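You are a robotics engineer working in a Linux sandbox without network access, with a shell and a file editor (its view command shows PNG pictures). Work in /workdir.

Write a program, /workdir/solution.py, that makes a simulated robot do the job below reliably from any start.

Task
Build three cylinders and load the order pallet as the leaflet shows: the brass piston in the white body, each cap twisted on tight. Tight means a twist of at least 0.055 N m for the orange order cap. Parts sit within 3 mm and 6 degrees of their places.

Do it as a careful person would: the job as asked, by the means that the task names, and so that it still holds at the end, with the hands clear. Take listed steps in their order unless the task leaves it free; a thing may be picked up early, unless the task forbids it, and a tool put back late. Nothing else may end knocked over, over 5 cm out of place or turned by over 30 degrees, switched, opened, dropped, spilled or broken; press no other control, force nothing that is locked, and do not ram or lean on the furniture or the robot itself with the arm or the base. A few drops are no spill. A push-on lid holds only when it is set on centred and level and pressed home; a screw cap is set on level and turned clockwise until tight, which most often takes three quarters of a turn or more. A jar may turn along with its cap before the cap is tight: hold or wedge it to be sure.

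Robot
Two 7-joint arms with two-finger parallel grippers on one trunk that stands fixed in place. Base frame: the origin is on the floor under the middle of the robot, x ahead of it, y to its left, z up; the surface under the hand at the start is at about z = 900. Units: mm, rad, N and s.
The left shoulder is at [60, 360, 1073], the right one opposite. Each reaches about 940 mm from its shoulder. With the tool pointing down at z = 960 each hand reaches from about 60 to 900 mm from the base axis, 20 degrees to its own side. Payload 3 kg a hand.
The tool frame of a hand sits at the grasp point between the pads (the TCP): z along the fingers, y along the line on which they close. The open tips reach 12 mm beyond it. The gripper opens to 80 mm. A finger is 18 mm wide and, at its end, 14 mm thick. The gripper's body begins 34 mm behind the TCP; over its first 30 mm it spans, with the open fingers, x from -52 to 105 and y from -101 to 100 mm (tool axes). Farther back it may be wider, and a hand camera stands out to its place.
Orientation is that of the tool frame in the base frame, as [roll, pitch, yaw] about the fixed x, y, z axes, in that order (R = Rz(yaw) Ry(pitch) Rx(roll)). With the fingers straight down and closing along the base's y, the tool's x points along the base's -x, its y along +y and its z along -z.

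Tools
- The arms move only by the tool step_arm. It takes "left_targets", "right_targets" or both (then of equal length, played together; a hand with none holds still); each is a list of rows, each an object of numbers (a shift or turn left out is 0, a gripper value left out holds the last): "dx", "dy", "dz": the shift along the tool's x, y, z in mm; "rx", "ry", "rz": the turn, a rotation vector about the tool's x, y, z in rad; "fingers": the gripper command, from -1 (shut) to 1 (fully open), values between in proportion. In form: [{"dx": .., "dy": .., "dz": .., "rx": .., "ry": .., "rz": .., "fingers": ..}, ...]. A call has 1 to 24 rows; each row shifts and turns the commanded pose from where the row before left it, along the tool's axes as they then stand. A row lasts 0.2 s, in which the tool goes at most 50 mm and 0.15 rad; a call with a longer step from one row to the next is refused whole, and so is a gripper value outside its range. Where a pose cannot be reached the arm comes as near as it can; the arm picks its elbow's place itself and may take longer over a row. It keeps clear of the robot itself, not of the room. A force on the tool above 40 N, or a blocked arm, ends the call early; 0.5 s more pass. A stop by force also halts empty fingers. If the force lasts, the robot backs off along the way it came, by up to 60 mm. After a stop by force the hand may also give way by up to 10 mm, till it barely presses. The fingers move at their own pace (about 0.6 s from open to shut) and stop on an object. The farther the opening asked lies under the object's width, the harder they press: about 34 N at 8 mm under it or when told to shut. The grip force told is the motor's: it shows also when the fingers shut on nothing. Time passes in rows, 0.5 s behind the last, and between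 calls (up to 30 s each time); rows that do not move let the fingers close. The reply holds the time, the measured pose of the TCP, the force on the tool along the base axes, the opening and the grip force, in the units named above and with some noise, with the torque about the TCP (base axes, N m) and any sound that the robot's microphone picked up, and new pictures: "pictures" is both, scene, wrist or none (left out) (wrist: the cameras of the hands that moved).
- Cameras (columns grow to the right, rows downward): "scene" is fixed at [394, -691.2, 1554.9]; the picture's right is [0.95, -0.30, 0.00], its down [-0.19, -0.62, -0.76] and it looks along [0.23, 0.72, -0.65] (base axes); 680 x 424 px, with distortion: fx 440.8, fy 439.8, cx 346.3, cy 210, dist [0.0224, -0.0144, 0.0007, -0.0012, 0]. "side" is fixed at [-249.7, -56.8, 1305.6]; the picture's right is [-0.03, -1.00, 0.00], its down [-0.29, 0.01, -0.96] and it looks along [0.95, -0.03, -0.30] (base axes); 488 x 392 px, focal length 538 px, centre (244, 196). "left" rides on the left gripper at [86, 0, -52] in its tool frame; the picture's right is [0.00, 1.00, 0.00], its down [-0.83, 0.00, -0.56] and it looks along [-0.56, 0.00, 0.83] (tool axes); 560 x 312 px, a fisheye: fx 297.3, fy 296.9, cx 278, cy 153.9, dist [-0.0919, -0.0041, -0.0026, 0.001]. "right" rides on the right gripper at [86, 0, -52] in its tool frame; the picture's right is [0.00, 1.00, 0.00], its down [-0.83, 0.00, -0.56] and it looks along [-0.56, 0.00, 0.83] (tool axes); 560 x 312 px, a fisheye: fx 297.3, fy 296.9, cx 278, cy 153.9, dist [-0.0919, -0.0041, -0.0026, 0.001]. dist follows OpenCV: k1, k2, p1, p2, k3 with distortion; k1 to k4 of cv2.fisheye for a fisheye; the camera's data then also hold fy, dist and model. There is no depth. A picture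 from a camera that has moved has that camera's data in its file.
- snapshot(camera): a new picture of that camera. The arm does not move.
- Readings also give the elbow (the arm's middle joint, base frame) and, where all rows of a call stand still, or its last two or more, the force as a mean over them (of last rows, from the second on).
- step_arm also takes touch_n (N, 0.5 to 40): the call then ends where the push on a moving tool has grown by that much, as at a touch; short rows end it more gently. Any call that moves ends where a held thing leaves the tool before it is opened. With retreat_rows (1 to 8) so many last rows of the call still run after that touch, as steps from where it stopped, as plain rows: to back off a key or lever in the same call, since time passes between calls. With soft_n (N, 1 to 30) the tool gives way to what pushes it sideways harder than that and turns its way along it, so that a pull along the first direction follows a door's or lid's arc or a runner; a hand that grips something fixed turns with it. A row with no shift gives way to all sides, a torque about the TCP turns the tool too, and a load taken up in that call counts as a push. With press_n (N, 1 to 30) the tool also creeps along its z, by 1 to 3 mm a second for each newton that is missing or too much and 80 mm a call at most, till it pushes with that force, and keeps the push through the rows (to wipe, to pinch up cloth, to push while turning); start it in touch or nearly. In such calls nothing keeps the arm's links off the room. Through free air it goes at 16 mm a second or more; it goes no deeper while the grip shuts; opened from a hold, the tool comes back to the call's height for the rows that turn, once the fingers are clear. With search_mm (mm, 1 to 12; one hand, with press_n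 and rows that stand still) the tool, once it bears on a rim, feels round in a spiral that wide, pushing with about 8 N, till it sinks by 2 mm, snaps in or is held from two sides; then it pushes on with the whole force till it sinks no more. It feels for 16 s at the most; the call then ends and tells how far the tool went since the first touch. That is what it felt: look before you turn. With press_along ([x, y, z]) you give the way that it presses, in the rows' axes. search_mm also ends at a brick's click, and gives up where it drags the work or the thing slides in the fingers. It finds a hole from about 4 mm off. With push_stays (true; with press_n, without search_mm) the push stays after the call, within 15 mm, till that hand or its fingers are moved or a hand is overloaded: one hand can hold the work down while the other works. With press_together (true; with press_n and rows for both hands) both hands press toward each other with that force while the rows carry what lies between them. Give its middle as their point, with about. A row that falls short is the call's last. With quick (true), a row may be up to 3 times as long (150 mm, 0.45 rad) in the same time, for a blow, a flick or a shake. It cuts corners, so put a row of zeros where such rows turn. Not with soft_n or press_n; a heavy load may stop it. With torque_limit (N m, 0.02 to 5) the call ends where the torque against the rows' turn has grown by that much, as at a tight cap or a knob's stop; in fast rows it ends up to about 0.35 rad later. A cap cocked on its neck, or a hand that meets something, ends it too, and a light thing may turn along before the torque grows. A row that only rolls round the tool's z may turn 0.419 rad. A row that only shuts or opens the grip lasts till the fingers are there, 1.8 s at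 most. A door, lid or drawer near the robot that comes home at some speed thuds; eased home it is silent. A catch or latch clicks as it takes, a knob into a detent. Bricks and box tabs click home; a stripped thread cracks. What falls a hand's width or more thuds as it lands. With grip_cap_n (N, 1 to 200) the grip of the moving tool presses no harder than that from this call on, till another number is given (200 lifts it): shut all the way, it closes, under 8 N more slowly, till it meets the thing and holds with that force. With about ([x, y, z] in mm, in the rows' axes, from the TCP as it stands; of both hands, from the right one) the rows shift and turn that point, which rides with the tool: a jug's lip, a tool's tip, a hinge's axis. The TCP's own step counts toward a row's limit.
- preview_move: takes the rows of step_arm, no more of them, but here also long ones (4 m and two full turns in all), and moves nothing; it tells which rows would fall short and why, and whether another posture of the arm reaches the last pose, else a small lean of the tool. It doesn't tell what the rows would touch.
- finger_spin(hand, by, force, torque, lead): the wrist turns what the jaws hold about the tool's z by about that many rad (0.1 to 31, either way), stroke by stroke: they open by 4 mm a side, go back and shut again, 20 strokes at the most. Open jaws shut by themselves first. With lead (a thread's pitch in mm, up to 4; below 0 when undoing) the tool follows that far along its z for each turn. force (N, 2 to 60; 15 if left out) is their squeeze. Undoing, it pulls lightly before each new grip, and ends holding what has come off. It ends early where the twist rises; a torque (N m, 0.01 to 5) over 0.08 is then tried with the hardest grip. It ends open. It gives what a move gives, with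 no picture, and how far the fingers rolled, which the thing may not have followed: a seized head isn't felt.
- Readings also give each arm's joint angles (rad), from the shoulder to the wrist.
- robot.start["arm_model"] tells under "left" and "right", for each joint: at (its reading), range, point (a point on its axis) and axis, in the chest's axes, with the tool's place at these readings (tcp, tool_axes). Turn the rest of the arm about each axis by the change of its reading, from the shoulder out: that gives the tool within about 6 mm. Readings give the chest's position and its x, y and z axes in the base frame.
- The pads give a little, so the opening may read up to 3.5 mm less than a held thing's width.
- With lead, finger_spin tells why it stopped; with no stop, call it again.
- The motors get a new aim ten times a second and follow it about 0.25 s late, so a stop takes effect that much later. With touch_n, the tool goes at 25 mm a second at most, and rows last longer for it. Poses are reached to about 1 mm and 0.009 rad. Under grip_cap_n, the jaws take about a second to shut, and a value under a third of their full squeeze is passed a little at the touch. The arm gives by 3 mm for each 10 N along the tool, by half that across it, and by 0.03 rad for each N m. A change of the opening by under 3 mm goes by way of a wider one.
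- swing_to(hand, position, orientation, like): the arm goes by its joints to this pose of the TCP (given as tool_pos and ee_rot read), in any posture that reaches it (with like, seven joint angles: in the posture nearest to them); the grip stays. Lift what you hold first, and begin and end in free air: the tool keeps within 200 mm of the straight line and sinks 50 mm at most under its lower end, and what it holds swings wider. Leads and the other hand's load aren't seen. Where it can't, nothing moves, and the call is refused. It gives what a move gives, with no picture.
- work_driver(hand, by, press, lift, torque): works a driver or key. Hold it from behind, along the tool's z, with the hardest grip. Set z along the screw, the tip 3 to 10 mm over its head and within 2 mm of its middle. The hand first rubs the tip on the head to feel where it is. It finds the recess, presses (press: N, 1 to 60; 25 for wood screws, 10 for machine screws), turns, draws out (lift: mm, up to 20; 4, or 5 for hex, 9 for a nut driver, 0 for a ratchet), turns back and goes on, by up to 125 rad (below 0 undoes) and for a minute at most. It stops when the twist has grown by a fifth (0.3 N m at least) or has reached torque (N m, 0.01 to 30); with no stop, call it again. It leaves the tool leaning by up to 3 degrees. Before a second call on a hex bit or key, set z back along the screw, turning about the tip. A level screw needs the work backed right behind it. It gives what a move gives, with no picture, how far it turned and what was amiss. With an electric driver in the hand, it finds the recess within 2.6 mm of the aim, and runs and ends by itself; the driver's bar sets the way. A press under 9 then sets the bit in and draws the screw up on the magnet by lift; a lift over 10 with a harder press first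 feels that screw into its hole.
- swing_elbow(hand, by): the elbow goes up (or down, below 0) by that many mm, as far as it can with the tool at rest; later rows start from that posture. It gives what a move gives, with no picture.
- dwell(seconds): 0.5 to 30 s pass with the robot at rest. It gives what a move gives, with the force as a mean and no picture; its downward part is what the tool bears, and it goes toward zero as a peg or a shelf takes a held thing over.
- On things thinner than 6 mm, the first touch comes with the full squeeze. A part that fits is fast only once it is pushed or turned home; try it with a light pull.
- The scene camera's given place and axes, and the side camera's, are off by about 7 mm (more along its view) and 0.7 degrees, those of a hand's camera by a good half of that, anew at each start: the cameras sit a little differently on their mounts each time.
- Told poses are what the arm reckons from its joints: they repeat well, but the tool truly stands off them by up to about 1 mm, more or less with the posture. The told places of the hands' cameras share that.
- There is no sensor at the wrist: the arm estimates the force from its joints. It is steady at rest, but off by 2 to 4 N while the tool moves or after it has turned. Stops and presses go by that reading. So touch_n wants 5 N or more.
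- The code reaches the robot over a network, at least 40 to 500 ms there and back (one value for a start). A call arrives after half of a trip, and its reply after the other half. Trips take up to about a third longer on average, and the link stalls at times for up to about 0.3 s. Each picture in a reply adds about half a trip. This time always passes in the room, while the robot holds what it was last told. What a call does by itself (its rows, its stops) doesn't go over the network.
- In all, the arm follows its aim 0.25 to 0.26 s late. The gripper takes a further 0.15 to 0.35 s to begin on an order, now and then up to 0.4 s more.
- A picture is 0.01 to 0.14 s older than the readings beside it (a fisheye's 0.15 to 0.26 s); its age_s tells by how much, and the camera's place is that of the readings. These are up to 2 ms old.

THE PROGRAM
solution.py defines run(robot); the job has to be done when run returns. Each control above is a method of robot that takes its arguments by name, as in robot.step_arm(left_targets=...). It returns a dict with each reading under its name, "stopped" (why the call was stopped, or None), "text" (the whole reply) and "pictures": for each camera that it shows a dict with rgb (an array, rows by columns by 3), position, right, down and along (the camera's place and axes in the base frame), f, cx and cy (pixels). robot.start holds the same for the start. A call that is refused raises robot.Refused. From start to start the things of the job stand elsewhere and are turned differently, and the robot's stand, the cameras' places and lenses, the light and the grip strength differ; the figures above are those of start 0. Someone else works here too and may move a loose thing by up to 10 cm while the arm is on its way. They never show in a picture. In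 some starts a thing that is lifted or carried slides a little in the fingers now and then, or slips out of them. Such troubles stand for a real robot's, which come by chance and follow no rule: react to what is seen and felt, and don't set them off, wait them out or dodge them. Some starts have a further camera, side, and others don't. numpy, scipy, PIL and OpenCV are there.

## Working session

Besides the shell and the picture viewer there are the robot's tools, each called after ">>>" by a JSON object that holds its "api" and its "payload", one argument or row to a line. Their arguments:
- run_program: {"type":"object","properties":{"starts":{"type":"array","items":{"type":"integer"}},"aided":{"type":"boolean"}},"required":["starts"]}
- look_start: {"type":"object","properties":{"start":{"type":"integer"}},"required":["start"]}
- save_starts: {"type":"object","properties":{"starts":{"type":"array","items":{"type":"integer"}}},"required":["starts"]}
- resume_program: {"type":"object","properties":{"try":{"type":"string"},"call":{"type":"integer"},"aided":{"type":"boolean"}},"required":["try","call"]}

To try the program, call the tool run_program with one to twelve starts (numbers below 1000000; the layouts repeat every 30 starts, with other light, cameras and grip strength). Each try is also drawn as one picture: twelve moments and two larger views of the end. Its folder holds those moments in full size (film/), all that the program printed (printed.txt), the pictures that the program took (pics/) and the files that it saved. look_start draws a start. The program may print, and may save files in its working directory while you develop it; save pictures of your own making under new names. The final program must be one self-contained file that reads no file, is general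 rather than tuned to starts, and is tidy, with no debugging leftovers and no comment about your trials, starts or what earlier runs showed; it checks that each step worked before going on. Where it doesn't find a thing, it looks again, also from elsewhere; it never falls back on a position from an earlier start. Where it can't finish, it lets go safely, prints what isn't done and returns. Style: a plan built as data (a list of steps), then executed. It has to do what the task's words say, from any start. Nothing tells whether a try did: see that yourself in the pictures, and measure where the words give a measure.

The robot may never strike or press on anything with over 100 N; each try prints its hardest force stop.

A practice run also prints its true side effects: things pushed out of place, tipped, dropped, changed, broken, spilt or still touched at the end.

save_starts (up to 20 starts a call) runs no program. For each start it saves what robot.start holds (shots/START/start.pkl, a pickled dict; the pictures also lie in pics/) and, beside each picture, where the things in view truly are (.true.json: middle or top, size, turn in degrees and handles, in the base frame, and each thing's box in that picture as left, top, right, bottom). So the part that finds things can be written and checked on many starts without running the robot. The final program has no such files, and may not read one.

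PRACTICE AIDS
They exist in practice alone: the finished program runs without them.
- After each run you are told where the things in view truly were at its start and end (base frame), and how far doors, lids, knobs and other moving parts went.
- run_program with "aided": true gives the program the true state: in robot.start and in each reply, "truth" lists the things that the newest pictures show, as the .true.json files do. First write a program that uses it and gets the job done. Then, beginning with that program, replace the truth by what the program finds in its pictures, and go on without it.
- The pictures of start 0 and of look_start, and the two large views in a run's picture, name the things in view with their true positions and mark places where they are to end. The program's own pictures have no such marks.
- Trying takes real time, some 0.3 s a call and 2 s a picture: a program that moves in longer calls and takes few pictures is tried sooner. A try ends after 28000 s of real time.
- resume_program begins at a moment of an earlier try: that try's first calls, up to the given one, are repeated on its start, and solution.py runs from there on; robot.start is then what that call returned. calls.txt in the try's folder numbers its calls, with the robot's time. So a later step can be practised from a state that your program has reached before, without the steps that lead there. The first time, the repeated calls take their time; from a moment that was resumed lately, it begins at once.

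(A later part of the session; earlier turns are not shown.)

```bash
cd /workdir; cat src/e_arm.py src/f_cell.py
```

```text
# ---------------------------------------------------------------- driving an arm

class Setback(Exception):
    """Something did not go as planned; the step may be tried again."""


class Gone(Setback):
    """A part is not where it was thought to be."""

    def __init__(self, part):
        super().__init__(f'the {part.name} is not where it was seen')
        self.part = part


class Fingers:
    """The fingers as something that blocks the hand camera's sight."""

    def __init__(self, tool, opening):
        self.tool, self.boxes = tool, finger_boxes(opening) + [[-0.7], [0.7]]

    def hides(self, eye, points):
        eye, points = self.tool.local(eye), self.tool.local(points)
        return np.any([box_hides(eye, points, low, high) for low, high in self.boxes], axis=0)


class Arm:
    """One arm.  Its poses are in the common frame, which differs from the told one by a small shift."""

    def __init__(self, robot, name):
        self.robot, self.name, self.reply = robot, name, robot.start
        chest = Pose(np.array(robot.start['chest position'], float), np.array(robot.start['chest axes'], float).T)
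        self.reach = Reach(chest(robot.start['arm_model'][name]['point'][0]))
        self.shift, self.mount = np.zeros(3), np.zeros(6)
        self.balance = white_balance(robot.start['pictures'][name]['rgb'])
        self.aim, self.doubt = self.tool, 1.0
        self.home = Pose(self.reach.shoulder + [340, 40 * self.reach.side, 150], fingers_down(0))
        self.parked_wide = False

    def read(self, key):
        return np.array(self.reply[f'{self.name}_{key}'], float)

    @property
    def tool(self):
        return Pose(self.read('tool_pos') - self.shift, Rotation.from_euler('xyz', self.read('ee_rot')).as_matrix())

    @property
    def opening(self):
        return float(self.read('gripper_width'))

    def shift_frame(self, shift):
        self.shift, self.aim = self.shift + shift, self.aim.moved(-shift)

    def view(self, picture):
        view = View(picture, self.balance)
        view.told = view.told.moved(-self.shift)
        view.camera, view.tool = view.told.nudged(self.mount), self.tool
        view.blockers.append(Fingers(self.tool, self.opening))
        return view

    def rows(self, rows, **options):
        try:
            self.reply = self.robot.step_arm(**{f'{self.name}_targets': rows}, **options)
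        except self.robot.Refused as refusal:
            raise Setback(str(refusal))
        return self.reply['stopped'] or ('out of reach' if 'out of reach' in self.reply['text'] else None)

    def follow(self, poses, opening=None, look=False, **options):
        """Goes through these poses, one a row; tells why it stopped short, if it did."""
        rows, start = [], self.aim
        for before, pose in zip([start, *poses], poses):
            step = before.inverse() @ pose
            rows.append(dict(zip(('dx', 'dy', 'dz', 'rx', 'ry', 'rz'), map(float, (*step.p, *turn_vector(step.R))))))
        rows += [{} for _ in range(1 if look or not rows else 0)]
        if opening is not None:
            rows[0]['fingers'] = float(np.clip(opening / 40 - 1, -1, 1))
        for first in range(0, len(rows), 24):
            pictures = 'wrist' if look and first + 24 >= len(rows) else 'none'
            stopped = self.rows(rows[first:first + 24], pictures=pictures, **options)
            if stopped:
                break
        if stopped or 'press_n' in options:
            self.aim, self.doubt = self.tool, 2.0
        elif poses:
            self.reckon(poses[-1], np.linalg.norm(poses[-1].p - start.p))
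        return stopped

    def reckon(self, aim, way):
        """Keeps track of the commanded pose, which is never told: the readings scatter round it."""
        self.aim = aim
        if way > 3 and np.linalg.norm(self.read('contact_force')) < 7:
            error = aim.inverse() @ self.tool
            self.doubt += (way / 250) ** 2 + (50 if np.linalg.norm(error.p) > 2 else 0)
            gain = self.doubt / (self.doubt + 1)
            self.doubt = self.doubt * (1 - gain) + 0.02
            self.aim = aim.nudged(gain * np.concatenate([error.p, turn_vector(error.R)]))

    def go(self, goal, step=42.0, **options):
        return self.follow(self.reach.between(self.aim, goal, step), **options)

    def move(self, goal, **options):
        stopped = self.go(goal, **options)
        if stopped:
            raise Setback(stopped)

    def feel_down(self, goal, step=4.0, look=False):
        """Lines up over goal and goes down to it unless it meets something; tells how far above goal it ended."""
        tip = [0, 0, 2 * FINGER_TIP]
        self.aim = self.aim.moved(self.tool(tip) - self.aim(tip))
        above = goal.at_height(self.aim.p[2])
        self.follow(self.reach.between(self.aim, above) + self.reach.between(above, goal, step), look=look, touch_n=6)
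        return self.tool.p[2] - goal.p[2]

    def press(self, force, poses=(), **options):
        return self.follow(poses, press_n=force, press_along=(-self.aim.R[2]).tolist(), **options)

    def twist(self, angle, force, torque):
        """Presses down and turns clockwise round the finger tips; returns the angle and whether it met the torque."""
        start, about = self.tool, self.aim([0, 0, FINGER_TIP])
        stopped = self.press(force, [self.aim.turned(-a, about) for a in span(0, angle, 0.05)[1:]], torque_limit=torque)
        if stopped and 'torque grew' not in stopped:
            raise Setback(stopped)
        return max(0.02, wrap(start.heading - self.tool.heading)), bool(stopped)

    def grip(self, opening):
        self.follow([], opening=opening)
        return self.opening

    def look(self):
        """The picture of the last call, or a new one."""
        pictures = self.reply.get('pictures') or {}
        if self.name not in pictures or self.reply.get('looked'):
            pictures = self.robot.snapshot(camera=self.name)['pictures']
        self.reply = {**self.reply, 'looked': True}
        return self.view(pictures[self.name])

# ---------------------------------------------------------------- the work place

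TABLE = 900.0
CARRY_HEIGHT = 105.0
HEADINGS = np.radians(np.arange(0, 360, 15))
SURE = 0.6
# headings to look from and places to look at, both in the pallet's frame
SURVEYS = [
    (0.0, [(0, 260), (130, 260), (100, 20), (-30, 20), (-10, -210), (160, -230)]),
    (0.9, [(200, -240), (60, -300), (-60, -150), (90, -40), (-60, 120), (60, 200), (100, 350)]),
    (-0.9, [(200, 320), (0, 350), (80, 120), (-70, 20), (90, -40), (20, -180), (100, -330)]),
]


class Cell:
    """The two arms and all that is known of the things on the table."""

    def __init__(self, robot):
        self.robot = robot
        self.arms = [Arm(robot, 'left'), Arm(robot, 'right')]
        self.workers, self.active = [], None  # the arms with calibrated cameras, and the one that moved last
        self.held = None  # the part in the active hand, with its pose in the tool frame
        self.pallet = self.easel = self.site = None
        self.trays, self.fixtures, self.loose = [], [], []
        self.stacks = {pocket: [] for pocket in POCKETS}
        self.table = TABLE

    @property
    def loaded(self):
        return [part for stack in self.stacks.values() for part in stack]

    def things(self, *without):
        everything = [self.pallet, self.easel, *self.fixtures, *self.loose, *self.loaded]
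        return [thing for thing in everything if thing is not None and thing not in without]

    def cloud(self, *without):
        return np.vstack([np.zeros((0, 3))] + [thing.cloud for thing in self.things(*without)])

    # moving about

    def hub(self, arm, pose, height):
        """A place near pose where the hand can turn freely: nearer the shoulder, and in front of the leaflet."""
        out = (pose.p - arm.reach.shoulder) * [1, 1, 0]
        point = arm.reach.shoulder + unit(out) * np.clip(np.linalg.norm(out), 400, 620)
        if self.site is not None:
            point = self.site(np.minimum(self.site.local(point), [10, math.inf, math.inf]))
        return Pose(np.array([*point[:2], height]), pose.R)

    def route(self, arm, goal):
        """Poses that lead to goal: up, across at a safe height, and down."""
        start, cloud, reach, best = arm.aim, self.cloud(), arm.reach, (-math.inf, None)
        if gap(start.p, goal.p) < 5 and np.linalg.norm(turn_vector(start.R.T @ goal.R)) < 0.05:
            return reach.between(start, goal)
        low = self.table + CARRY_HEIGHT
        a, b = (pose.at_height(max(pose.p[2], low)) for pose in (start, goal))
        ways = [[]]
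        for height in (max(a.p[2], b.p[2]), low + 90):
            near, far = self.hub(arm, a, height), self.hub(arm, b, height)
            ways += [[far], [near], [near, far], [near, Pose(near.p, far.R)], [Pose(far.p, near.R), far]]
        for way in ways:
            stations = [a, *way, b]
            across = [pose for p, q in zip(stations, stations[1:]) for pose in reach.between(p, q)]
            rolls = [reach.posture(pose)[4] for pose in (a, *across)]
            room = min([reach.clearance(pose, 60, cloud, self.table) for pose in across[:-1]], default=40)
            merit = min(room, 15) - 20 * sum(reach.strain(pose) == math.inf for pose in across[:-1])
            merit -= 100 * (np.abs(np.diff(rolls)).max(initial=0) > 1)
            if merit > best[0]:
                up = reach.between(start, a) if a.p[2] > start.p[2] + 0.5 else []
                best = merit, up + across + (reach.between(b, goal) if b.p[2] > goal.p[2] + 0.5 else [])
            if merit >= 15:
                break
        return best[1]

    def travel(self, arm, goal, opening=None, look=False):
        for other in self.arms:
            if other is not arm:
                self.park(other, wide=gap(goal.p, other.home.p) < 350 or other.parked_wide)
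        self.active, arm.parked_wide = arm, False
        for _ in range(2):
            stopped = arm.follow(self.route(arm, goal), opening=opening, look=look)
            if not stopped and np.linalg.norm(arm.tool.p - goal.p) < 3:
                return
            if stopped and stopped != 'out of reach':
                raise Setback(stopped)
            if stopped:
                self.swing(arm, self.hub(arm, goal, self.table + CARRY_HEIGHT + 90))
        raise Setback('the arm did not get there')

    def swing(self, arm, goal):
        """Gets an arm that is stuck at a joint's limit into another posture."""
        arm.go(arm.tool.at_height(max(arm.tool.p[2], goal.p[2])))
        try:
            arm.reply = self.robot.swing_to(hand=arm.name, position=(goal.p + arm.shift).tolist(),
                                            orientation=Rotation.from_matrix(goal.R).as_euler('xyz').tolist())
        except self.robot.Refused as refusal:
            raise Setback(str(refusal))
        arm.aim, arm.doubt = arm.tool, 2.0

    def park(self, arm, wide=False):
        """Takes an arm out of the way: to its home, or farther out to its side."""
        goal, arm.parked_wide = arm.home.moved(np.array([-90, 240 * arm.reach.side, 0]) * wide), wide
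        if np.linalg.norm(arm.aim.p - goal.p) > 20:
            arm.follow(self.route(arm, goal))

    def viewpoints(self, arm, point, distance, headings, pitches):
        """The tool poses, with their strain, from which the camera sees point in its middle."""
        cloud, found = self.cloud(), []
        for heading in headings:
            for pitch in pitches:
                R = fingers_down(heading, pitch)
                tool = Pose(point - R @ (CAMERA_PLACE + distance * CAMERA_AXIS), R)
                strain = max(arm.reach.strain(pose) for pose in (tool, tool.raised(15)))
                if strain < 1 and arm.reach.clearance(tool, 80, cloud, self.table) > 18:
                    found.append((strain, tool))
        return found

    def look_at(self, point, distance, heading):
        """A view of point from about this heading, by the arm that finds that easiest, or None."""
        options = []
        for arm in [self.active] if self.held else self.workers or self.arms:
            for strain, tool in self.viewpoints(arm, point, distance, heading + HEADINGS[::2], (-0.15, 0, 0.2)):
                cost = strain + abs(wrap(tool.heading - heading)) + abs(tool.R[2, 0] - 0.15)
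                options.append((cost + 0.5 * (arm is not self.active), arm, tool))
        if not options:
            return None
        _, arm, tool = min(options, key=lambda option: option[0])
        self.travel(arm, tool, opening=None if self.held else 80, look=True)
        return arm.look()

    # the pallet and the cameras

    def spot_pallet(self, view, expected):
        """The pallet's pose as this view shows it, sought near the expected one and then anywhere."""
        blockers = self.loaded
        score, pose = search(PALLET, [expected.turned(a) for a in (-0.05, 0, 0.05)], 14, 2, [view], blockers, 3)
        if score < 0.4:
            score, pose = (pallet_guesses([view], expected.p[2]) or [(0, None)])[0]
        if score < 0.4:
            return None
        pose, share = refine(PALLET, pose, [5, 5, 5, 0.02, 0.02, 0.05], [view], blockers, (5, 3, 2))
        return pose if share > 0.5 else None

    def set_pallet(self, pose):
        """Notes where the pallet is now; its load goes along."""
        pose = flat(*pose.p, pose.heading)
        for thing in self.loaded:
            thing.pose = pose @ self.pallet.pose.inverse() @ thing.pose
        self.pallet = Thing(PALLET, pose, 'pallet')

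    def recheck_pallet(self):
        """Looks whether the pallet is still where it was, and follows it if it has been moved."""
        known = self.pallet.pose
        for distance, heading in ((290, 0), (400, 0.8), (400, -0.8)):
            view = self.look_at(known.p, distance, known.heading + heading)
            pose = view and self.spot_pallet(view, known)
            if pose:
                return self.set_pallet(view.level(pose, np.zeros(3), known.p[2]))
        raise Setback('the pallet was not found')

    def find_pallet(self):
        pictures, top = self.robot.start['pictures'], self.table + PALLET_HEIGHT
        hands = [arm.view(pictures[arm.name]) for arm in self.arms if arm.name in pictures]
        fixed = [View(picture) for name, picture in pictures.items() if name in ('scene', 'side')]
        guesses = pallet_guesses(hands, top)[:2] + pallet_guesses(fixed, top)[:2]
        guesses = [pose for score, pose in sorted(guesses, key=lambda guess: -guess[0]) if score > 0.45]
        sweep = [flat(550, y, top) for y in (0, 300, -300)]
        for guess in guesses + sweep:
            view = self.look_at(guess.p, 340 if guess in guesses else 460, guess.heading)
            pose = view and self.spot_pallet(view, guess)
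            if pose:
                self.set_pallet(pose.at_height(top))
                self.site = self.pallet.pose.at_height(self.table)
                self.easel = Thing(EASEL, self.site @ flat(130, 35, 0), 'leaflet')
                return
        raise Setback('the pallet was not found')

    def calibration_poses(self, arm):
        """Reachable views of the pallet that differ as much as they can, in the order of their headings."""
        pallet, options = self.pallet.pose, []
        for distance, pitches in ((175, (0, 0.3)), (185, (-0.3,)), (270, (0,))):
            headings = pallet.heading + np.radians(np.arange(-120, 121, 30))
            options += [(distance, tool) for _, tool in self.viewpoints(arm, pallet.p, distance, headings, pitches)]
        marks = [np.array([*tool.R[:, 1], 2 * tool.R[2, 0], distance / 130]) for distance, tool in options]
        chosen = list(range(min(1, len(options))))
        while chosen and len(chosen) < min(8, len(options)):
            chosen.append(int(np.argmax([min(np.linalg.norm(m - marks[i]) for i in chosen) for m in marks])))
        return sorted((options[i][1] for i in chosen), key=arm.reach.heading)

    def touch_pallet(self, arm):
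        """The height of the pallet's plate, felt with the shut fingers."""
        pallet = self.pallet.pose
        poses = [Pose(pallet([8, 0, FINGER_TIP]), fingers_down(pallet.heading + heading)) for heading in HEADINGS]
        tool = min(poses, key=lambda pose: arm.reach.strain(pose.raised(60)) + abs(wrap(pose.heading - pallet.heading)))
        if arm.reach.strain(tool.raised(60)) == math.inf:
            return None
        self.travel(arm, tool.raised(14), opening=0)
        for _ in range(2):
            short = arm.feel_down(tool.raised(-9), 2)
        height = arm.tool.p[2] - FINGER_TIP
        arm.go(tool.raised(40))
        return height if 1 < short < 17 else None

    def calibrate(self, arm):
        """Finds how this arm's camera sits on its mount; returns the pallet's pose as this arm tells it."""
        seen = []
        for tool in self.calibration_poses(arm):
            self.travel(arm, tool, opening=80, look=True)
            view = arm.look()
            pose = self.spot_pallet(view, self.pallet.pose)
            if pose is None:
                continue
            if gap(pose.p, self.pallet.pose.p) > 18 or abs(wrap(pose.heading - self.pallet.pose.heading)) > 0.1:
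                self.set_pallet(pose.at_height(self.pallet.pose.p[2]))
                raise Setback('the pallet has moved')
            seen.append((view, find_edges(PALLET, pose, view, self.loaded, 2)))
        if len(seen) < 4:
            return None
        felt = self.touch_pallet(arm)
        start = self.pallet.pose.at_height(felt or self.pallet.pose.p[2])

        def errors(x):
            return np.concatenate([misses(view, start.nudged(x[:6]), marks, view.told.nudged(x[6:]))
                                   for view, marks in seen])

        x, spread = np.zeros(12), np.array([5, 5, 0 if felt else 1, 0, 0, 0.03, 3, 3, 3, 0.01, 0.01, 0.01])
        for scale in (20, 3, 0.7):
            x = solve(errors, x, spread, scale)
        if np.median(np.abs(errors(x))) > 0.8:
            raise Setback('the views of the pallet disagree')
        arm.mount = x[6:]
        return start.nudged(x[:6])

    def set_up(self):
        """Calibrates each arm that reaches the pallet, and brings both into one frame."""
        nearest = sorted(self.arms, key=lambda arm: gap(arm.reach.shoulder, self.pallet.pose.p))
        for arm in nearest:
            if arm in self.workers or self.workers and gap(arm.reach.shoulder, self.pallet.pose.p) > 800:
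                continue
            pose = self.calibrate(arm)
            if pose is None:
                continue
            if self.workers:
                arm.shift_frame(pose.p - self.pallet.pose.p)
            else:
                self.set_pallet(pose)
                self.table = pose.p[2] - PALLET_HEIGHT
                self.site = self.pallet.pose.at_height(self.table)
            self.workers.append(arm)
        if not self.workers:
            raise Setback('no camera could be calibrated')

    def scan(self, places, heading=0.0):
        views = [self.look_at(self.site([x, y, 0]), 290, self.site.heading + heading) for x, y in places]
        return [view for view in views if view is not None]

    def find_fixtures(self, views):
        """Finds the leaflet, the trays and the key set, which the hand has to keep clear of."""
        def near(shape, x, y, radius):
            return locate(shape, self.site @ flat(x, y, 0), radius, 0.12, views, [self.pallet])

        self.easel = near(EASEL, 140, 35, 55) or self.easel
        self.trays = [tray for tray in (near(PARTS_TRAY, 10, -205, 40), near(BODY_TRAY, 10, 170, 40)) if tray]
        self.fixtures = [thing for thing in (*self.trays, near(KEY_SET, 115, 55, 40)) if thing]

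    def floor(self, points):
        """The height of what lies under these points: table, tray, pallet or its load."""
        z = np.full(np.shape(points)[:-1], self.table)
        for tray in self.trays:
            z = np.where((np.abs(tray.pose.local(points)[..., :2]) < tray.shape.half).all(-1), z + TRAY_FLOOR, z)
        local = self.pallet.pose.local(points)[..., :2]
        z = np.where((np.abs(local) < [55, 83]).all(-1), self.pallet.pose.p[2], z)
        z = z - POCKET_DEPTH * (np.linalg.norm(np.abs(local) - POCKETS['green'], axis=-1) < POCKET_RADIUS - 6)
        for part in self.loaded:
            over = np.linalg.norm(part.pose.local(points)[..., :2], axis=-1) < part.shape.radius
            z = np.maximum(z, over * (part.pose.p[2] + part.shape.height))
        return z

    def grounded(self, point):
        return np.array([*point[:2], float(self.floor(point))])

    def match(self, name, point, views, radius=8):
        """The part of this kind that best explains the views near point: upright if it can be, else fallen."""
        shape, ground = KINDS[name].shape, self.grounded(point)
        blockers = [self.pallet, self.easel, *self.fixtures, *self.loaded]
        views = sorted((view for view in views if view.sees(ground[None] + UP * shape.height / 2, blockers)[0]),
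                       key=lambda view: np.linalg.norm(view.camera.p - ground))[:3]
        score, pose = search(shape, [resting(shape, ground, UP)], radius, 1.6, views, blockers)
        if 0.12 < score < 0.8:
            poses = [resting(shape, ground, axis) for axis in fallen_axes(shape)]
            other, fallen = search(shape, poses, 6, 2, views, blockers)
            other, fallen = search(shape, [fallen.turned(a, fallen(UP * shape.height / 2)) for a in (-0.17, 0, 0.17)],
                                   1, 1, views, blockers)
            if other > score + 0.08:
                score, pose = other, fallen
        score, pose = search(shape, [pose], 1, 0.5, views, blockers)
        return Thing(shape, pose, name, score)

    def find_parts(self, views, names, on_pallet=False):
        """All loose parts of these kinds that the views show, the surest first."""
        points = plane(self.site, np.arange(-150, 330, 2), np.arange(-420, 460, 2))
        points[..., 2] = self.floor(points) + 9
        spots = {name: [] for name in names}
        for view in views:
            pixels = view.project(points)
            way = points - view.camera.p
            clear = view.shows(pixels) & (np.linalg.norm(way, axis=2) < np.minimum(-1.9 * way[..., 2], 430))
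            clear[clear] = view.sees(points[clear], [self.pallet, self.easel, *self.fixtures, *self.loaded])
            if not on_pallet:
                clear &= points[..., 2] < self.table + 20
            for name in names:
                shape = KINDS[name].shape
                image = sample(salience(view, shape.tone), pixels) * clear
                for spot in peaks(image, shape.radius / 3, int(shape.radius) | 1, 0.1, 10):
                    if all(gap(points[spot], other) > 5 for other in spots[name]):
                        spots[name].append(points[spot])
        found = [self.match(name, spot, views) for name in names for spot in spots[name]]
        parts = []
        for part in sorted(found, key=lambda part: -part.score):
            if part.score > 0.3 and self.has_room(part, [*parts, *self.loose, *self.loaded]):
                parts.append(part)
        return parts

    def has_room(self, part, others):
        """Whether a part can be there at all, with the other things where they are."""
        boxes = [box_distance(thing.pose.local(part.middle), *box)
                 for thing in (self.easel, *self.fixtures) for box in thing.shape.boxes]
        return min(boxes) > 3 and all(
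            math.dist(part.middle, other.middle) > 0.6 * (part.shape.radius + other.shape.radius) for other in others)

    def missing(self, needed):
        return needed - Counter(part.name for part in (*self.loose, *self.loaded))

    def add_parts(self, views, needed, least, on_pallet):
        for part in self.find_parts(views, list(self.missing(needed)), on_pallet):
            if part.score > least and self.missing(needed)[part.name]:
                self.loose.append(part)

    def survey(self, needed):
        """Finds the loose parts anew, from more and more places as long as one is missing."""
        self.loose, views = [], []
        for heading, places in SURVEYS:
            views += self.scan(places, heading)
            if len(self.fixtures) < 3:
                self.find_fixtures(views)
            self.add_parts(views, needed, SURE, bool(self.loaded))
            if not self.missing(needed):
                return
        self.add_parts(views, needed, 0, True)

    def seek(self, needed, near):
        """Looks for missing parts round a point, and then everywhere."""
        views = []
        for heading in (0, 0.9, -0.9):
            views += self.scan([self.site.local(near)[:2]], heading)
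            self.add_parts(views, needed, SURE, True)
            if not self.missing(needed):
                return
        self.survey(needed)
```

```bash
cd /workdir; cat src/g1_plan.py src/g2_hands.py
```

```text
# ---------------------------------------------------------------- choosing grasps

FINE_HEADINGS = np.radians(np.arange(0, 360, 10))
PITCHES = (0, 0.1, -0.1, 0.2, -0.2, 0.3, -0.3, 0.4, -0.4)
STEEP_PITCHES = (0.5, -0.5, -0.6, -0.7, -0.85)
RIGHTING_LEAN = 0.62
TWIST_HOLD = 5.3


@dataclass
class Grasp:
    cost: float
    arm: Arm = None
    part: Thing = None
    grip: Pose = None  # the tool in the part's frame
    opening: float = 0.0


NO_GRASP = Grasp(math.inf)


def cheapest(grasps):
    return min(grasps, key=lambda grasp: grasp.cost)


def finger_drop(R):
    """How far the lowest corner of the finger tips lies under the TCP."""
    return -FINGER_TIP * R[2, 2] + FINGER_HALF * abs(R[2, 0])


def standing_grip(hold, heading, pitch):
    R = fingers_down(heading, pitch)
    return Pose(UP * max(hold, FINGER_HALF * abs(R[2, 0]) + 1) - FINGER_TIP * R[:, 2], R)


def styles(name, pitches):
    """The ways to grip a standing part, as cost, height of the finger tips and pitch, the best first."""
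    return sorted((5 * abs(pitch) + 1.2 * rank, hold, pitch)
                  for rank, hold in enumerate(KINDS[name].holds) for pitch in pitches)


def lying_grip(part, way, pitch):
    """The grip across a lying part, with the camera facing along its axis (way 1) or against it (way -1)."""
    axis, floor = way * part.pose.axis, part.cloud[:, 2].min()
    R = fingers_down(math.atan2(axis[1], axis[0]), pitch)
    point = part.pose(UP * KINDS[part.name].lying_hold)
    beyond = np.clip((point[2] - floor - 0.8 - FINGER_HALF * abs(R[2, 0])) / -R[2, 2], 0, 5)
    return part.pose.inverse() @ Pose(point - (FINGER_TIP - beyond) * R[:, 2], R)


def grip_families(part, hold, pitch):
    """Lists of grips on a part; within each list the part sits in the hand in the same way."""
    if abs(part.pose.axis[2]) < 0.7:
        return [[lying_grip(part, way, pitch)] for way in (1, -1)]
    foot = Pose(np.zeros(3)).nudged([0, 0, part.shape.height, math.pi, 0, 0] if part.fallen else np.zeros(6))
    return [[foot @ standing_grip(hold, heading, pitch) for heading in FINE_HEADINGS]]


class Planner(Cell):
    """Chooses how to take parts and where to turn the hand."""

    def rate(self, arm, tool, opening, cloud, limit=math.inf):
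        """How awkward a pose is: 0 if it is easy, inf if it cannot be taken or is worse than limit."""
        cost = arm.reach.strain(tool)
        if cost < limit:
            cost = max(cost, arm.reach.strain(tool.at_height(self.table + CARRY_HEIGHT)))
        if cost >= limit:
            return math.inf
        room = arm.reach.clearance(tool, opening, cloud, self.table)
        return cost + 0.4 * max(0, 8 - room) + 6 * max(0, 1.5 - room) if room > -1 else math.inf

    def turning(self, tool):
        return 0.05 * abs(wrap(tool.heading - self.site.heading))

    def best_grasp(self, arm, part, grips):
        best, cloud, blockers, width = NO_GRASP, self.cloud(part), self.things(part), KINDS[part.name].width
        openings = ((width + 14, 0), (width + 6, 0.8)) if arm in self.workers else ((width + 20, 3),)
        for grip in grips:
            tool = part.pose @ grip
            for opening, cost in openings:
                cost += self.turning(tool)
                cost += self.rate(arm, tool, opening, cloud, best.cost - cost)
                if cost < best.cost:
                    eye = tool.raised(40)(CAMERA_PLACE)
                    cost += 1.5 * any(thing.hides(eye, part.middle[None])[0] for thing in blockers)
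                if cost < best.cost:
                    best = Grasp(cost, arm, part, grip, opening)
        return best

    def best_setting(self, arm, name, tools, cloud, liking=None):
        """The cost of the easiest of these poses for letting a part go, and that pose."""
        best = math.inf, None
        for tool in tools:
            cost = (liking or self.turning)(tool)
            cost += self.rate(arm, tool, KINDS[name].width + 9, cloud, best[0] - cost)
            if cost < best[0]:
                best = cost, tool
        return best

    def mouth(self, pocket):
        """The middle of the opening that the next part goes into."""
        stack = self.stacks[pocket]
        return stack[0].pose(UP * stack[0].shape.height) if stack else self.pallet.pose([*POCKETS[pocket], 0])

    def pocket_setting(self, arm, name, held, pocket):
        goal = self.mouth(pocket) - UP * KINDS[name].entered
        tools = [flat(*goal, heading) @ held.inverse() for heading in HEADINGS]
        return self.best_setting(arm, name, tools, self.cloud(*self.stacks[pocket]))

    def direct_grasp(self, part, pocket):
        """The grasp with which one arm can best take a part straight to its place."""
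        best = NO_GRASP
        for cost, hold, pitch in () if part.fallen else styles(part.name, PITCHES):
            for arm in self.workers:
                extra = cost + 0.3 * (arm is not self.active)
                if extra < best.cost:
                    extra += self.pocket_setting(arm, part.name, standing_grip(hold, 0, pitch).inverse(), pocket)[0]
                if extra < best.cost:
                    grasp = self.best_grasp(arm, part, [standing_grip(hold, h, pitch) for h in FINE_HEADINGS])
                    best = cheapest([best, replace(grasp, cost=grasp.cost + extra)])
        return best

    def free_spots(self, *without):
        """Places on the trays' floors, the roomiest first."""
        cloud = self.cloud(*without)
        cloud = cloud[cloud[:, 2] < self.table + 60]
        spots = [spot for tray in self.trays for spot in
                 tray.pose(grid(*(span(32 - half, half - 32, 22) for half in tray.shape.half), [TRAY_FLOOR]))]
        rooms = [np.linalg.norm(cloud[:, :2] - spot[:2], axis=1).min() for spot in spots]
        return [spots[i] for i in np.argsort(rooms)[::-1] if rooms[i] > 26]

    def resting_tools(self, held, shape, spot, pitch):
        """Tool poses of this pitch at which a held part just touches down at spot."""
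        tools = []
        for heading in HEADINGS:
            tool = Pose(np.zeros(3), fingers_down(heading, pitch))
            part = Thing(shape, tool @ held)
            lift = max(-part.cloud[:, 2].min(), finger_drop(tool.R) + 0.8)
            tools.append(tool.moved(spot - part.middle * [1, 1, 0] + UP * lift))
        return tools

    def tray_setting(self, arm, name, held, spot, cloud):
        """How best to let a held part go at spot.

        That is so nearly upright that it comes to stand; failing that, lying with its top toward the
        shoulder, from where it can be stood up.
        """
        shape, low, high = KINDS[name].shape, min(STEEP_PITCHES), max(STEEP_PITCHES)
        axis = -held.axis if name == 'spring' and held.axis[2] > 0 else held.axis
        upright = math.atan2(-axis[0], -axis[2])
        for pitch in dict.fromkeys(float(np.clip(upright, low + k, high - k)) for k in (0, 0.1, 0.2)):
            if abs(pitch - upright) < RIGHTING_LEAN:
                cost, tool = self.best_setting(arm, name, self.resting_tools(held, shape, spot, pitch), cloud)
                if tool is not None:
                    return cost + 5 * abs(pitch - upright), tool
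        lying = upright - math.copysign(math.pi / 2 + droop(shape), upright)
        if not low - 0.3 < lying < high + 0.3:
            return math.inf, None
        inward = unit((arm.reach.shoulder - spot) * [1, 1, 0])
        return self.best_setting(arm, name, self.resting_tools(held, shape, spot, np.clip(lying, low, high)), cloud,
                                 lambda tool: 14 - 2 * (tool @ held).axis @ inward)

    def relay_grasp(self, part):
        """The grasp with which a part can best be taken to a tray, and stood up there if it has fallen."""
        best, spots, cloud = NO_GRASP, self.free_spots(part)[:8], self.cloud(part)
        for _, hold, pitch in styles(part.name, PITCHES + STEEP_PITCHES):
            for arm, grips in product(self.arms, grip_families(part, hold, pitch)):
                grasp = self.best_grasp(arm, part, grips) if abs(pitch) < best.cost else NO_GRASP
                if grasp.cost + abs(pitch) < best.cost:
                    costs = [self.tray_setting(arm, part.name, grasp.grip.inverse(), spot, cloud)[0] for spot in spots]
                    grasp.cost += abs(pitch) + min(costs, default=math.inf)
                    best = cheapest([best, grasp])
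        return best

    def best_stroke(self, pocket):
        """The arm, the first tool pose and the angle of the best clockwise turn of a cap."""
        cloud, seat = self.cloud(*self.stacks[pocket]), Pose(self.stacks[pocket][-1].pose.p)
        best, step = (math.inf,), FINE_HEADINGS[1]
        for pitch in PITCHES[:5]:
            for arm in self.workers:
                extra = 8 * abs(pitch) + 0.3 * (arm is not self.active)
                if extra >= best[0]:
                    continue
                tools = [seat @ standing_grip(TWIST_HOLD, -heading, pitch) for heading in FINE_HEADINGS]
                costs = 2 * [self.rate(arm, tool, 52, cloud) for tool in tools]
                for first, tool in enumerate(tools):
                    for count in (8, 11, 14):
                        cost = extra + max(costs[first:first + count + 1]) + (14 - count) / 6 + self.turning(tool)
                        if cost < best[0]:
                            best = cost, arm, tool, count * step
        if best[0] == math.inf:
            raise Setback('the cap is out of reach')
        return best[1:]


# ---------------------------------------------------------------- handling the parts

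HIGH_LOOK = 75.0
CAP_LEAN = 0.15  # of a cap that rests on a tray's rim
CAP_FLANGE, CAP_GRIP = 4.3, 3.0
PECKS = [(0, 0), (0, 0), (0.8, 0), (-0.8, 0)]  # where to try a hole, in the tool's axes
# A cap locks a tenth of a turn after it has dropped between the lugs; then the body slips in its pocket.
# The twist asked for is far enough over the 0.055 N m of a tight cap to allow for the noise of its reading.
RIDING_PRESS, LOCKING_PRESS = 12, 22
LOCKING_TURN, LAST_PULL = 0.5, 0.25
TIGHT_READING, SAFE_TWIST = 0.10, 0.30


class Hands(Planner):
    """Picks parts up, sets them down and twists the caps."""

    def rests(self, part, point):
        """The poses in which a part may rest at point: as it was seen, and a cap also leaning on a tray's rim."""
        if part.name != 'cap' or part.fallen:
            return [resting(part.shape, self.grounded(point), part.pose.axis)]
        poses = [resting(part.shape, self.grounded(point), UP)]
        for tray in self.trays:
            local = tray.pose.local(point)
            beyond = np.abs(local[:2]) - tray.shape.half
            k = beyond.argmax()
            if -24 < beyond[k] < 22:
                away = tray.pose.R[:, k] * np.sign(local[k] * beyond[k])
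                poses.append(resting(part.shape, self.grounded(point), unit(UP + CAP_LEAN * away)))
        return poses

    def measure(self, part, views, radius):
        """Corrects a loose part's pose from close views; tells whether the part is there."""
        shape, blockers, middle = part.shape, self.things(part), UP * part.shape.height / 2
        score, pose = search(shape, [part.pose], radius, 1, views, blockers, 2.5)
        fits = []
        for rest in self.rests(part, pose(middle)):
            pose, share = refine(shape, rest, [3, 3, 1, 0, 0, 0.2 * part.fallen], views, blockers, (5, 3, 2), Pose(rest(middle)))
            fits.append((share, views[-1].level(pose, middle, rest(middle)[2])))
        share, pose = max(fits, key=lambda fit: fit[0])
        part.fits = [round(float(f[0]), 2) for f in fits]
        if score < 0.3 or share < 0.3:
            return False
        part.pose, part.score = pose, share
        return True

    def check(self, part, arm, views, radius):
        """Makes sure that a part is where it was seen.  Only a calibrated camera may correct its pose."""
        if arm in self.workers:
            there = self.measure(part, views, radius)
        else:
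            there = search(part.shape, [part.pose], 12, 1, views[-1:], self.things(part), 2.5)[0] > 0.3
        if not there:
            raise Gone(part)

    def pick(self, grasp):
        """Looks at the part twice on the way down, grips it and checks its width."""
        arm, part, kind = grasp.arm, grasp.part, KINDS[grasp.part.name]
        self.travel(arm, (part.pose @ grasp.grip).raised(HIGH_LOOK), opening=grasp.opening + 20, look=True)
        views = [arm.look()]
        self.check(part, arm, views, 7)
        tool = part.pose @ grasp.grip
        if self.rate(arm, tool, grasp.opening, self.cloud(part)) > grasp.cost + 5:
            raise Setback(f'the {part.name} has to be gripped in another way')
        over = part.cloud[:, 2].max() + finger_drop(tool.R) - tool.p[2] + 8
        arm.move(tool.raised(over + 8), opening=grasp.opening, look=True)
        views.append(arm.look())
        self.check(part, arm, views, 2)
        tool = part.pose @ grasp.grip
        arm.move(tool.raised(over))
        if arm.feel_down(tool) > 2.5:
            raise Gone(part)
        held = Thing(part.shape, arm.tool.inverse() @ part.pose, part.name)
        if abs(arm.grip(0) + 1 - kind.width) > 3:
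            arm.grip(grasp.opening)
            raise Gone(part)
        self.loose.remove(part)
        self.held = held

    def holds(self):
        return self.held is not None and self.active.opening > KINDS[self.held.name].width - 4

    def measure_held(self, view):
        """Corrects the held part's pose in the hand from a picture; returns the part as it is in the room.

        One picture tells a direction well and a distance badly, so the foot keeps its known height.
        """
        held = self.held
        if not self.holds():
            raise Setback(f'the {held.name} has slipped out')
        known, frame = view.tool @ held.pose, view.tool.nudged([0, 0, FINGER_TIP - 3, 0, 0, 0])
        pose, held.score = refine(held.shape, known, [2, 1.5, 2, 0.005, 0.02, 0], [view], (), (6, 3, 2), frame)
        held.free = view.tool.inverse() @ pose
        if held.score > 0.3:
            held.pose = view.tool.inverse() @ view.level(pose, np.zeros(3), known.p[2])
        return Thing(held.shape, view.tool @ held.pose)

    def measure_mouth(self, pocket, view, *blockers):
        """Corrects the poses of the pallet and of the body in this pocket from a close view."""
        known, place = self.pallet.pose, np.array([*POCKETS[pocket], 0])
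        pose, share = refine(PALLET, known, [2, 2, 2, 0, 0, 0.02], [view], [*self.loaded, *blockers], (6, 3, 2))
        if share < 0.45:
            raise Setback('the pallet is not where it was')
        self.set_pallet(view.level(pose, place, known.p[2]))
        self.pallet.score, self.pallet.free = share, pose.p[2] - known.p[2]
        if self.stacks[pocket]:
            body, *inside = self.stacks[pocket]
            others = [part for part in self.loaded if part is not body and (part not in inside or part.name == 'cap')]
            seat = self.pallet.pose @ flat(*POCKETS[pocket], -POCKET_DEPTH)
            pose, body.score = refine(body.shape, seat, [1, 1, 1, 0, 0, 0], [view], [self.pallet, *others, *blockers])
            body.pose = view.level(pose, UP * body.shape.height, seat.p[2] + body.shape.height)

    def sight(self, pocket):
        """Measures the held part and its place in one picture, so that the camera's errors cancel."""
        view = self.active.look()
        self.measure_mouth(pocket, view, self.measure_held(view))
        return view

    def place(self, pocket):
        """Lowers the held part into the pocket, or into the body that stands there, and lets go."""
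        arm, held, kind = self.active, self.held, KINDS[self.held.name]
        _, tool = self.pocket_setting(arm, held.name, held.pose, pocket)
        if tool is None:
            raise Setback('its place cannot be reached')
        heading = (tool @ held.pose).heading

        def over(height):
            return flat(*self.mouth(pocket), heading).raised(height) @ held.pose.inverse()

        self.travel(arm, over(24), look=True)
        self.sight(pocket)
        deepest = min(kind.sink + 1.5, over(0).p[2] - finger_drop(tool.R) - self.mouth(pocket)[2] - 1)
        for x, y in PECKS:
            arm.feel_down(over(8), look=True)
            view = self.sight(pocket)
            aside = tool.R @ [x, y, 0] * [1, 1, 0]
            arm.feel_down(over(2).moved(aside), 2)
            depth = deepest - arm.feel_down(over(-deepest).moved(aside), 2)
            if depth > min(kind.entered, deepest - 1):
                break
            if depth > -8:
                part = view.tool @ held.pose
                held.pose = view.tool.inverse() @ view.level(part, np.zeros(3), part.p[2] + depth - 0.5 * bool(self.stacks[pocket]))
            if held.name == 'cap' and abs(depth - 0.5) < 0.7:
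                break
        else:
            arm.press(8, search_mm=3)
        return self.let_go()

    def let_go(self):
        """Opens the hand, lifts it and looks at what it left."""
        arm, self.held = self.active, None
        arm.grip(arm.opening + 10)
        arm.move(arm.tool.raised(50), look=True)
        return arm.look()

    def put_down(self, pocket=None):
        """Stands the held part on a tray, where it can best be taken on to pocket."""
        arm, held, cloud, options = self.active, self.held, self.cloud(), []
        for spot in self.free_spots():
            cost, tool = self.tray_setting(arm, held.name, held.pose, spot, cloud)
            if tool is not None:
                part = Thing(held.shape, Pose(spot), held.name)
                options.append((cost + (min(self.direct_grasp(part, pocket).cost, 20) if pocket else 0), tool, part))
            if options and options[-1][0] < 1.5 or len(options) > 8 and min(o[0] for o in options) < 20:
                break
        if not options:
            raise Setback('there is no room on the trays')
        _, tool, part = min(options, key=lambda option: option[0])
        self.travel(arm, tool.raised(14))
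        arm.feel_down(tool.raised(-0.3), 2)
        view = self.let_go()
        if arm in self.workers:
            part = self.match(part.name, part.pose.p, [view], 12)
        self.loose.append(part)

    def seated(self, name, pocket):
        return Thing(KINDS[name].shape, Pose(self.mouth(pocket) - UP * KINDS[name].sink), name)

    def evidence(self, part, pocket, view):
        """How surely a view shows this part in its place, from 0 to 1."""
        blockers = [self.pallet, *(other for other in self.loaded if other is not part)]
        if part.name == 'spring':
            return 1
        if 'piston' in part.name:
            tops = part.pose(spokes(8) * 2 + UP * part.shape.height)
            return sample(view.layer(part.shape.tone), view.project(tops)[None]).mean()
        poses = [part.pose, part.pose.raised(CAP_FLANGE)] if part.name == 'cap' else [part.pose]
        return search(part.shape, poses, 2, 0.5, [view], blockers)[0]

    def confirm(self, name, pocket, view=None):
        """Looks, from other sides too if need be, whether the part is in its place, and notes it there if so."""
        for heading in (None, 0, 0.9, -0.9):
            if heading is not None:
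                view = self.look_at(self.mouth(pocket), 170, self.pallet.pose.heading + heading)
            if view is not None:
                self.measure_mouth(pocket, view, self.seated(name, pocket))
                part = self.seated(name, pocket)
                if self.evidence(part, pocket, view) > 0.45:
                    self.stacks[pocket].append(part)
                    return True
        return False

    def grip_cap(self, pocket):
        """Feels the height of a cap that lies on its body and grips its rim.

        Returns the arm, how far it can turn, and how far the cap stands above its seat.
        """
        body, cap = self.stacks[pocket][0], self.stacks[pocket][-1]
        arm, tool, stroke = self.best_stroke(pocket)
        grip = Pose(cap.pose.p).inverse() @ tool
        self.travel(arm, tool.raised(40), opening=60, look=True)
        self.measure_mouth(pocket, arm.look())
        cap.pose = self.seated('cap', pocket).pose
        top = cap.pose.p[2] + cap.shape.height
        tool = (cap.pose @ grip).at_height(top + finger_drop(tool.R))
        arm.move(tool.raised(12), opening=0)
        raised = arm.feel_down(tool.raised(-6), 2) - 6
        if not -2.5 < raised < 6.5:
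            raise Setback('the cap does not lie flat on its body')
        arm.move(tool.raised(raised + 8), opening=54, look=True)
        view, lying = arm.look(), cap.pose.raised(raised)
        pose, cap.score = refine(cap.shape, lying, [1, 1, 1, 0, 0, 0], [view], [body])
        pose = view.level(pose, UP * cap.shape.height, top + raised)
        tool = (pose @ grip).at_height(top + raised - CAP_GRIP - FINGER_TIP * tool.R[2, 2])
        if arm.feel_down(tool, 3) > 1.2 or abs(arm.grip(0) + 1 - KINDS['cap'].width) > 3:
            raise Setback('the cap could not be gripped')
        return arm, stroke, raised

    def tighten(self, pocket, press):
        """One clockwise stroke on a cap: till it drops between the lugs, then till it is tight; tells whether it is.

        The hand presses down, which wedges the body in its pocket.
        """
        arm, stroke, raised = self.grip_cap(pocket)
        seat, turned, tight = arm.tool.p[2] - raised * (raised > 2), 0.0, False
        while arm.tool.p[2] > seat + 2 and stroke > 0.3:
            stroke -= arm.twist(0.3, RIDING_PRESS, SAFE_TWIST)[0]
        while abs(arm.tool.p[2] - seat) < 2 and not tight and stroke - turned > LAST_PULL + 0.15:
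            angle, stiff = arm.twist(min(1.15, stroke - turned - LAST_PULL), press, TIGHT_READING)
            turned += angle
            tight = stiff and turned > LOCKING_TURN
        if tight:
            arm.twist(LAST_PULL, press, SAFE_TWIST)
        arm.press(1)
        tight = tight and abs(arm.tool.p[2] - seat) < 2
        self.let_go()
        return tight
```

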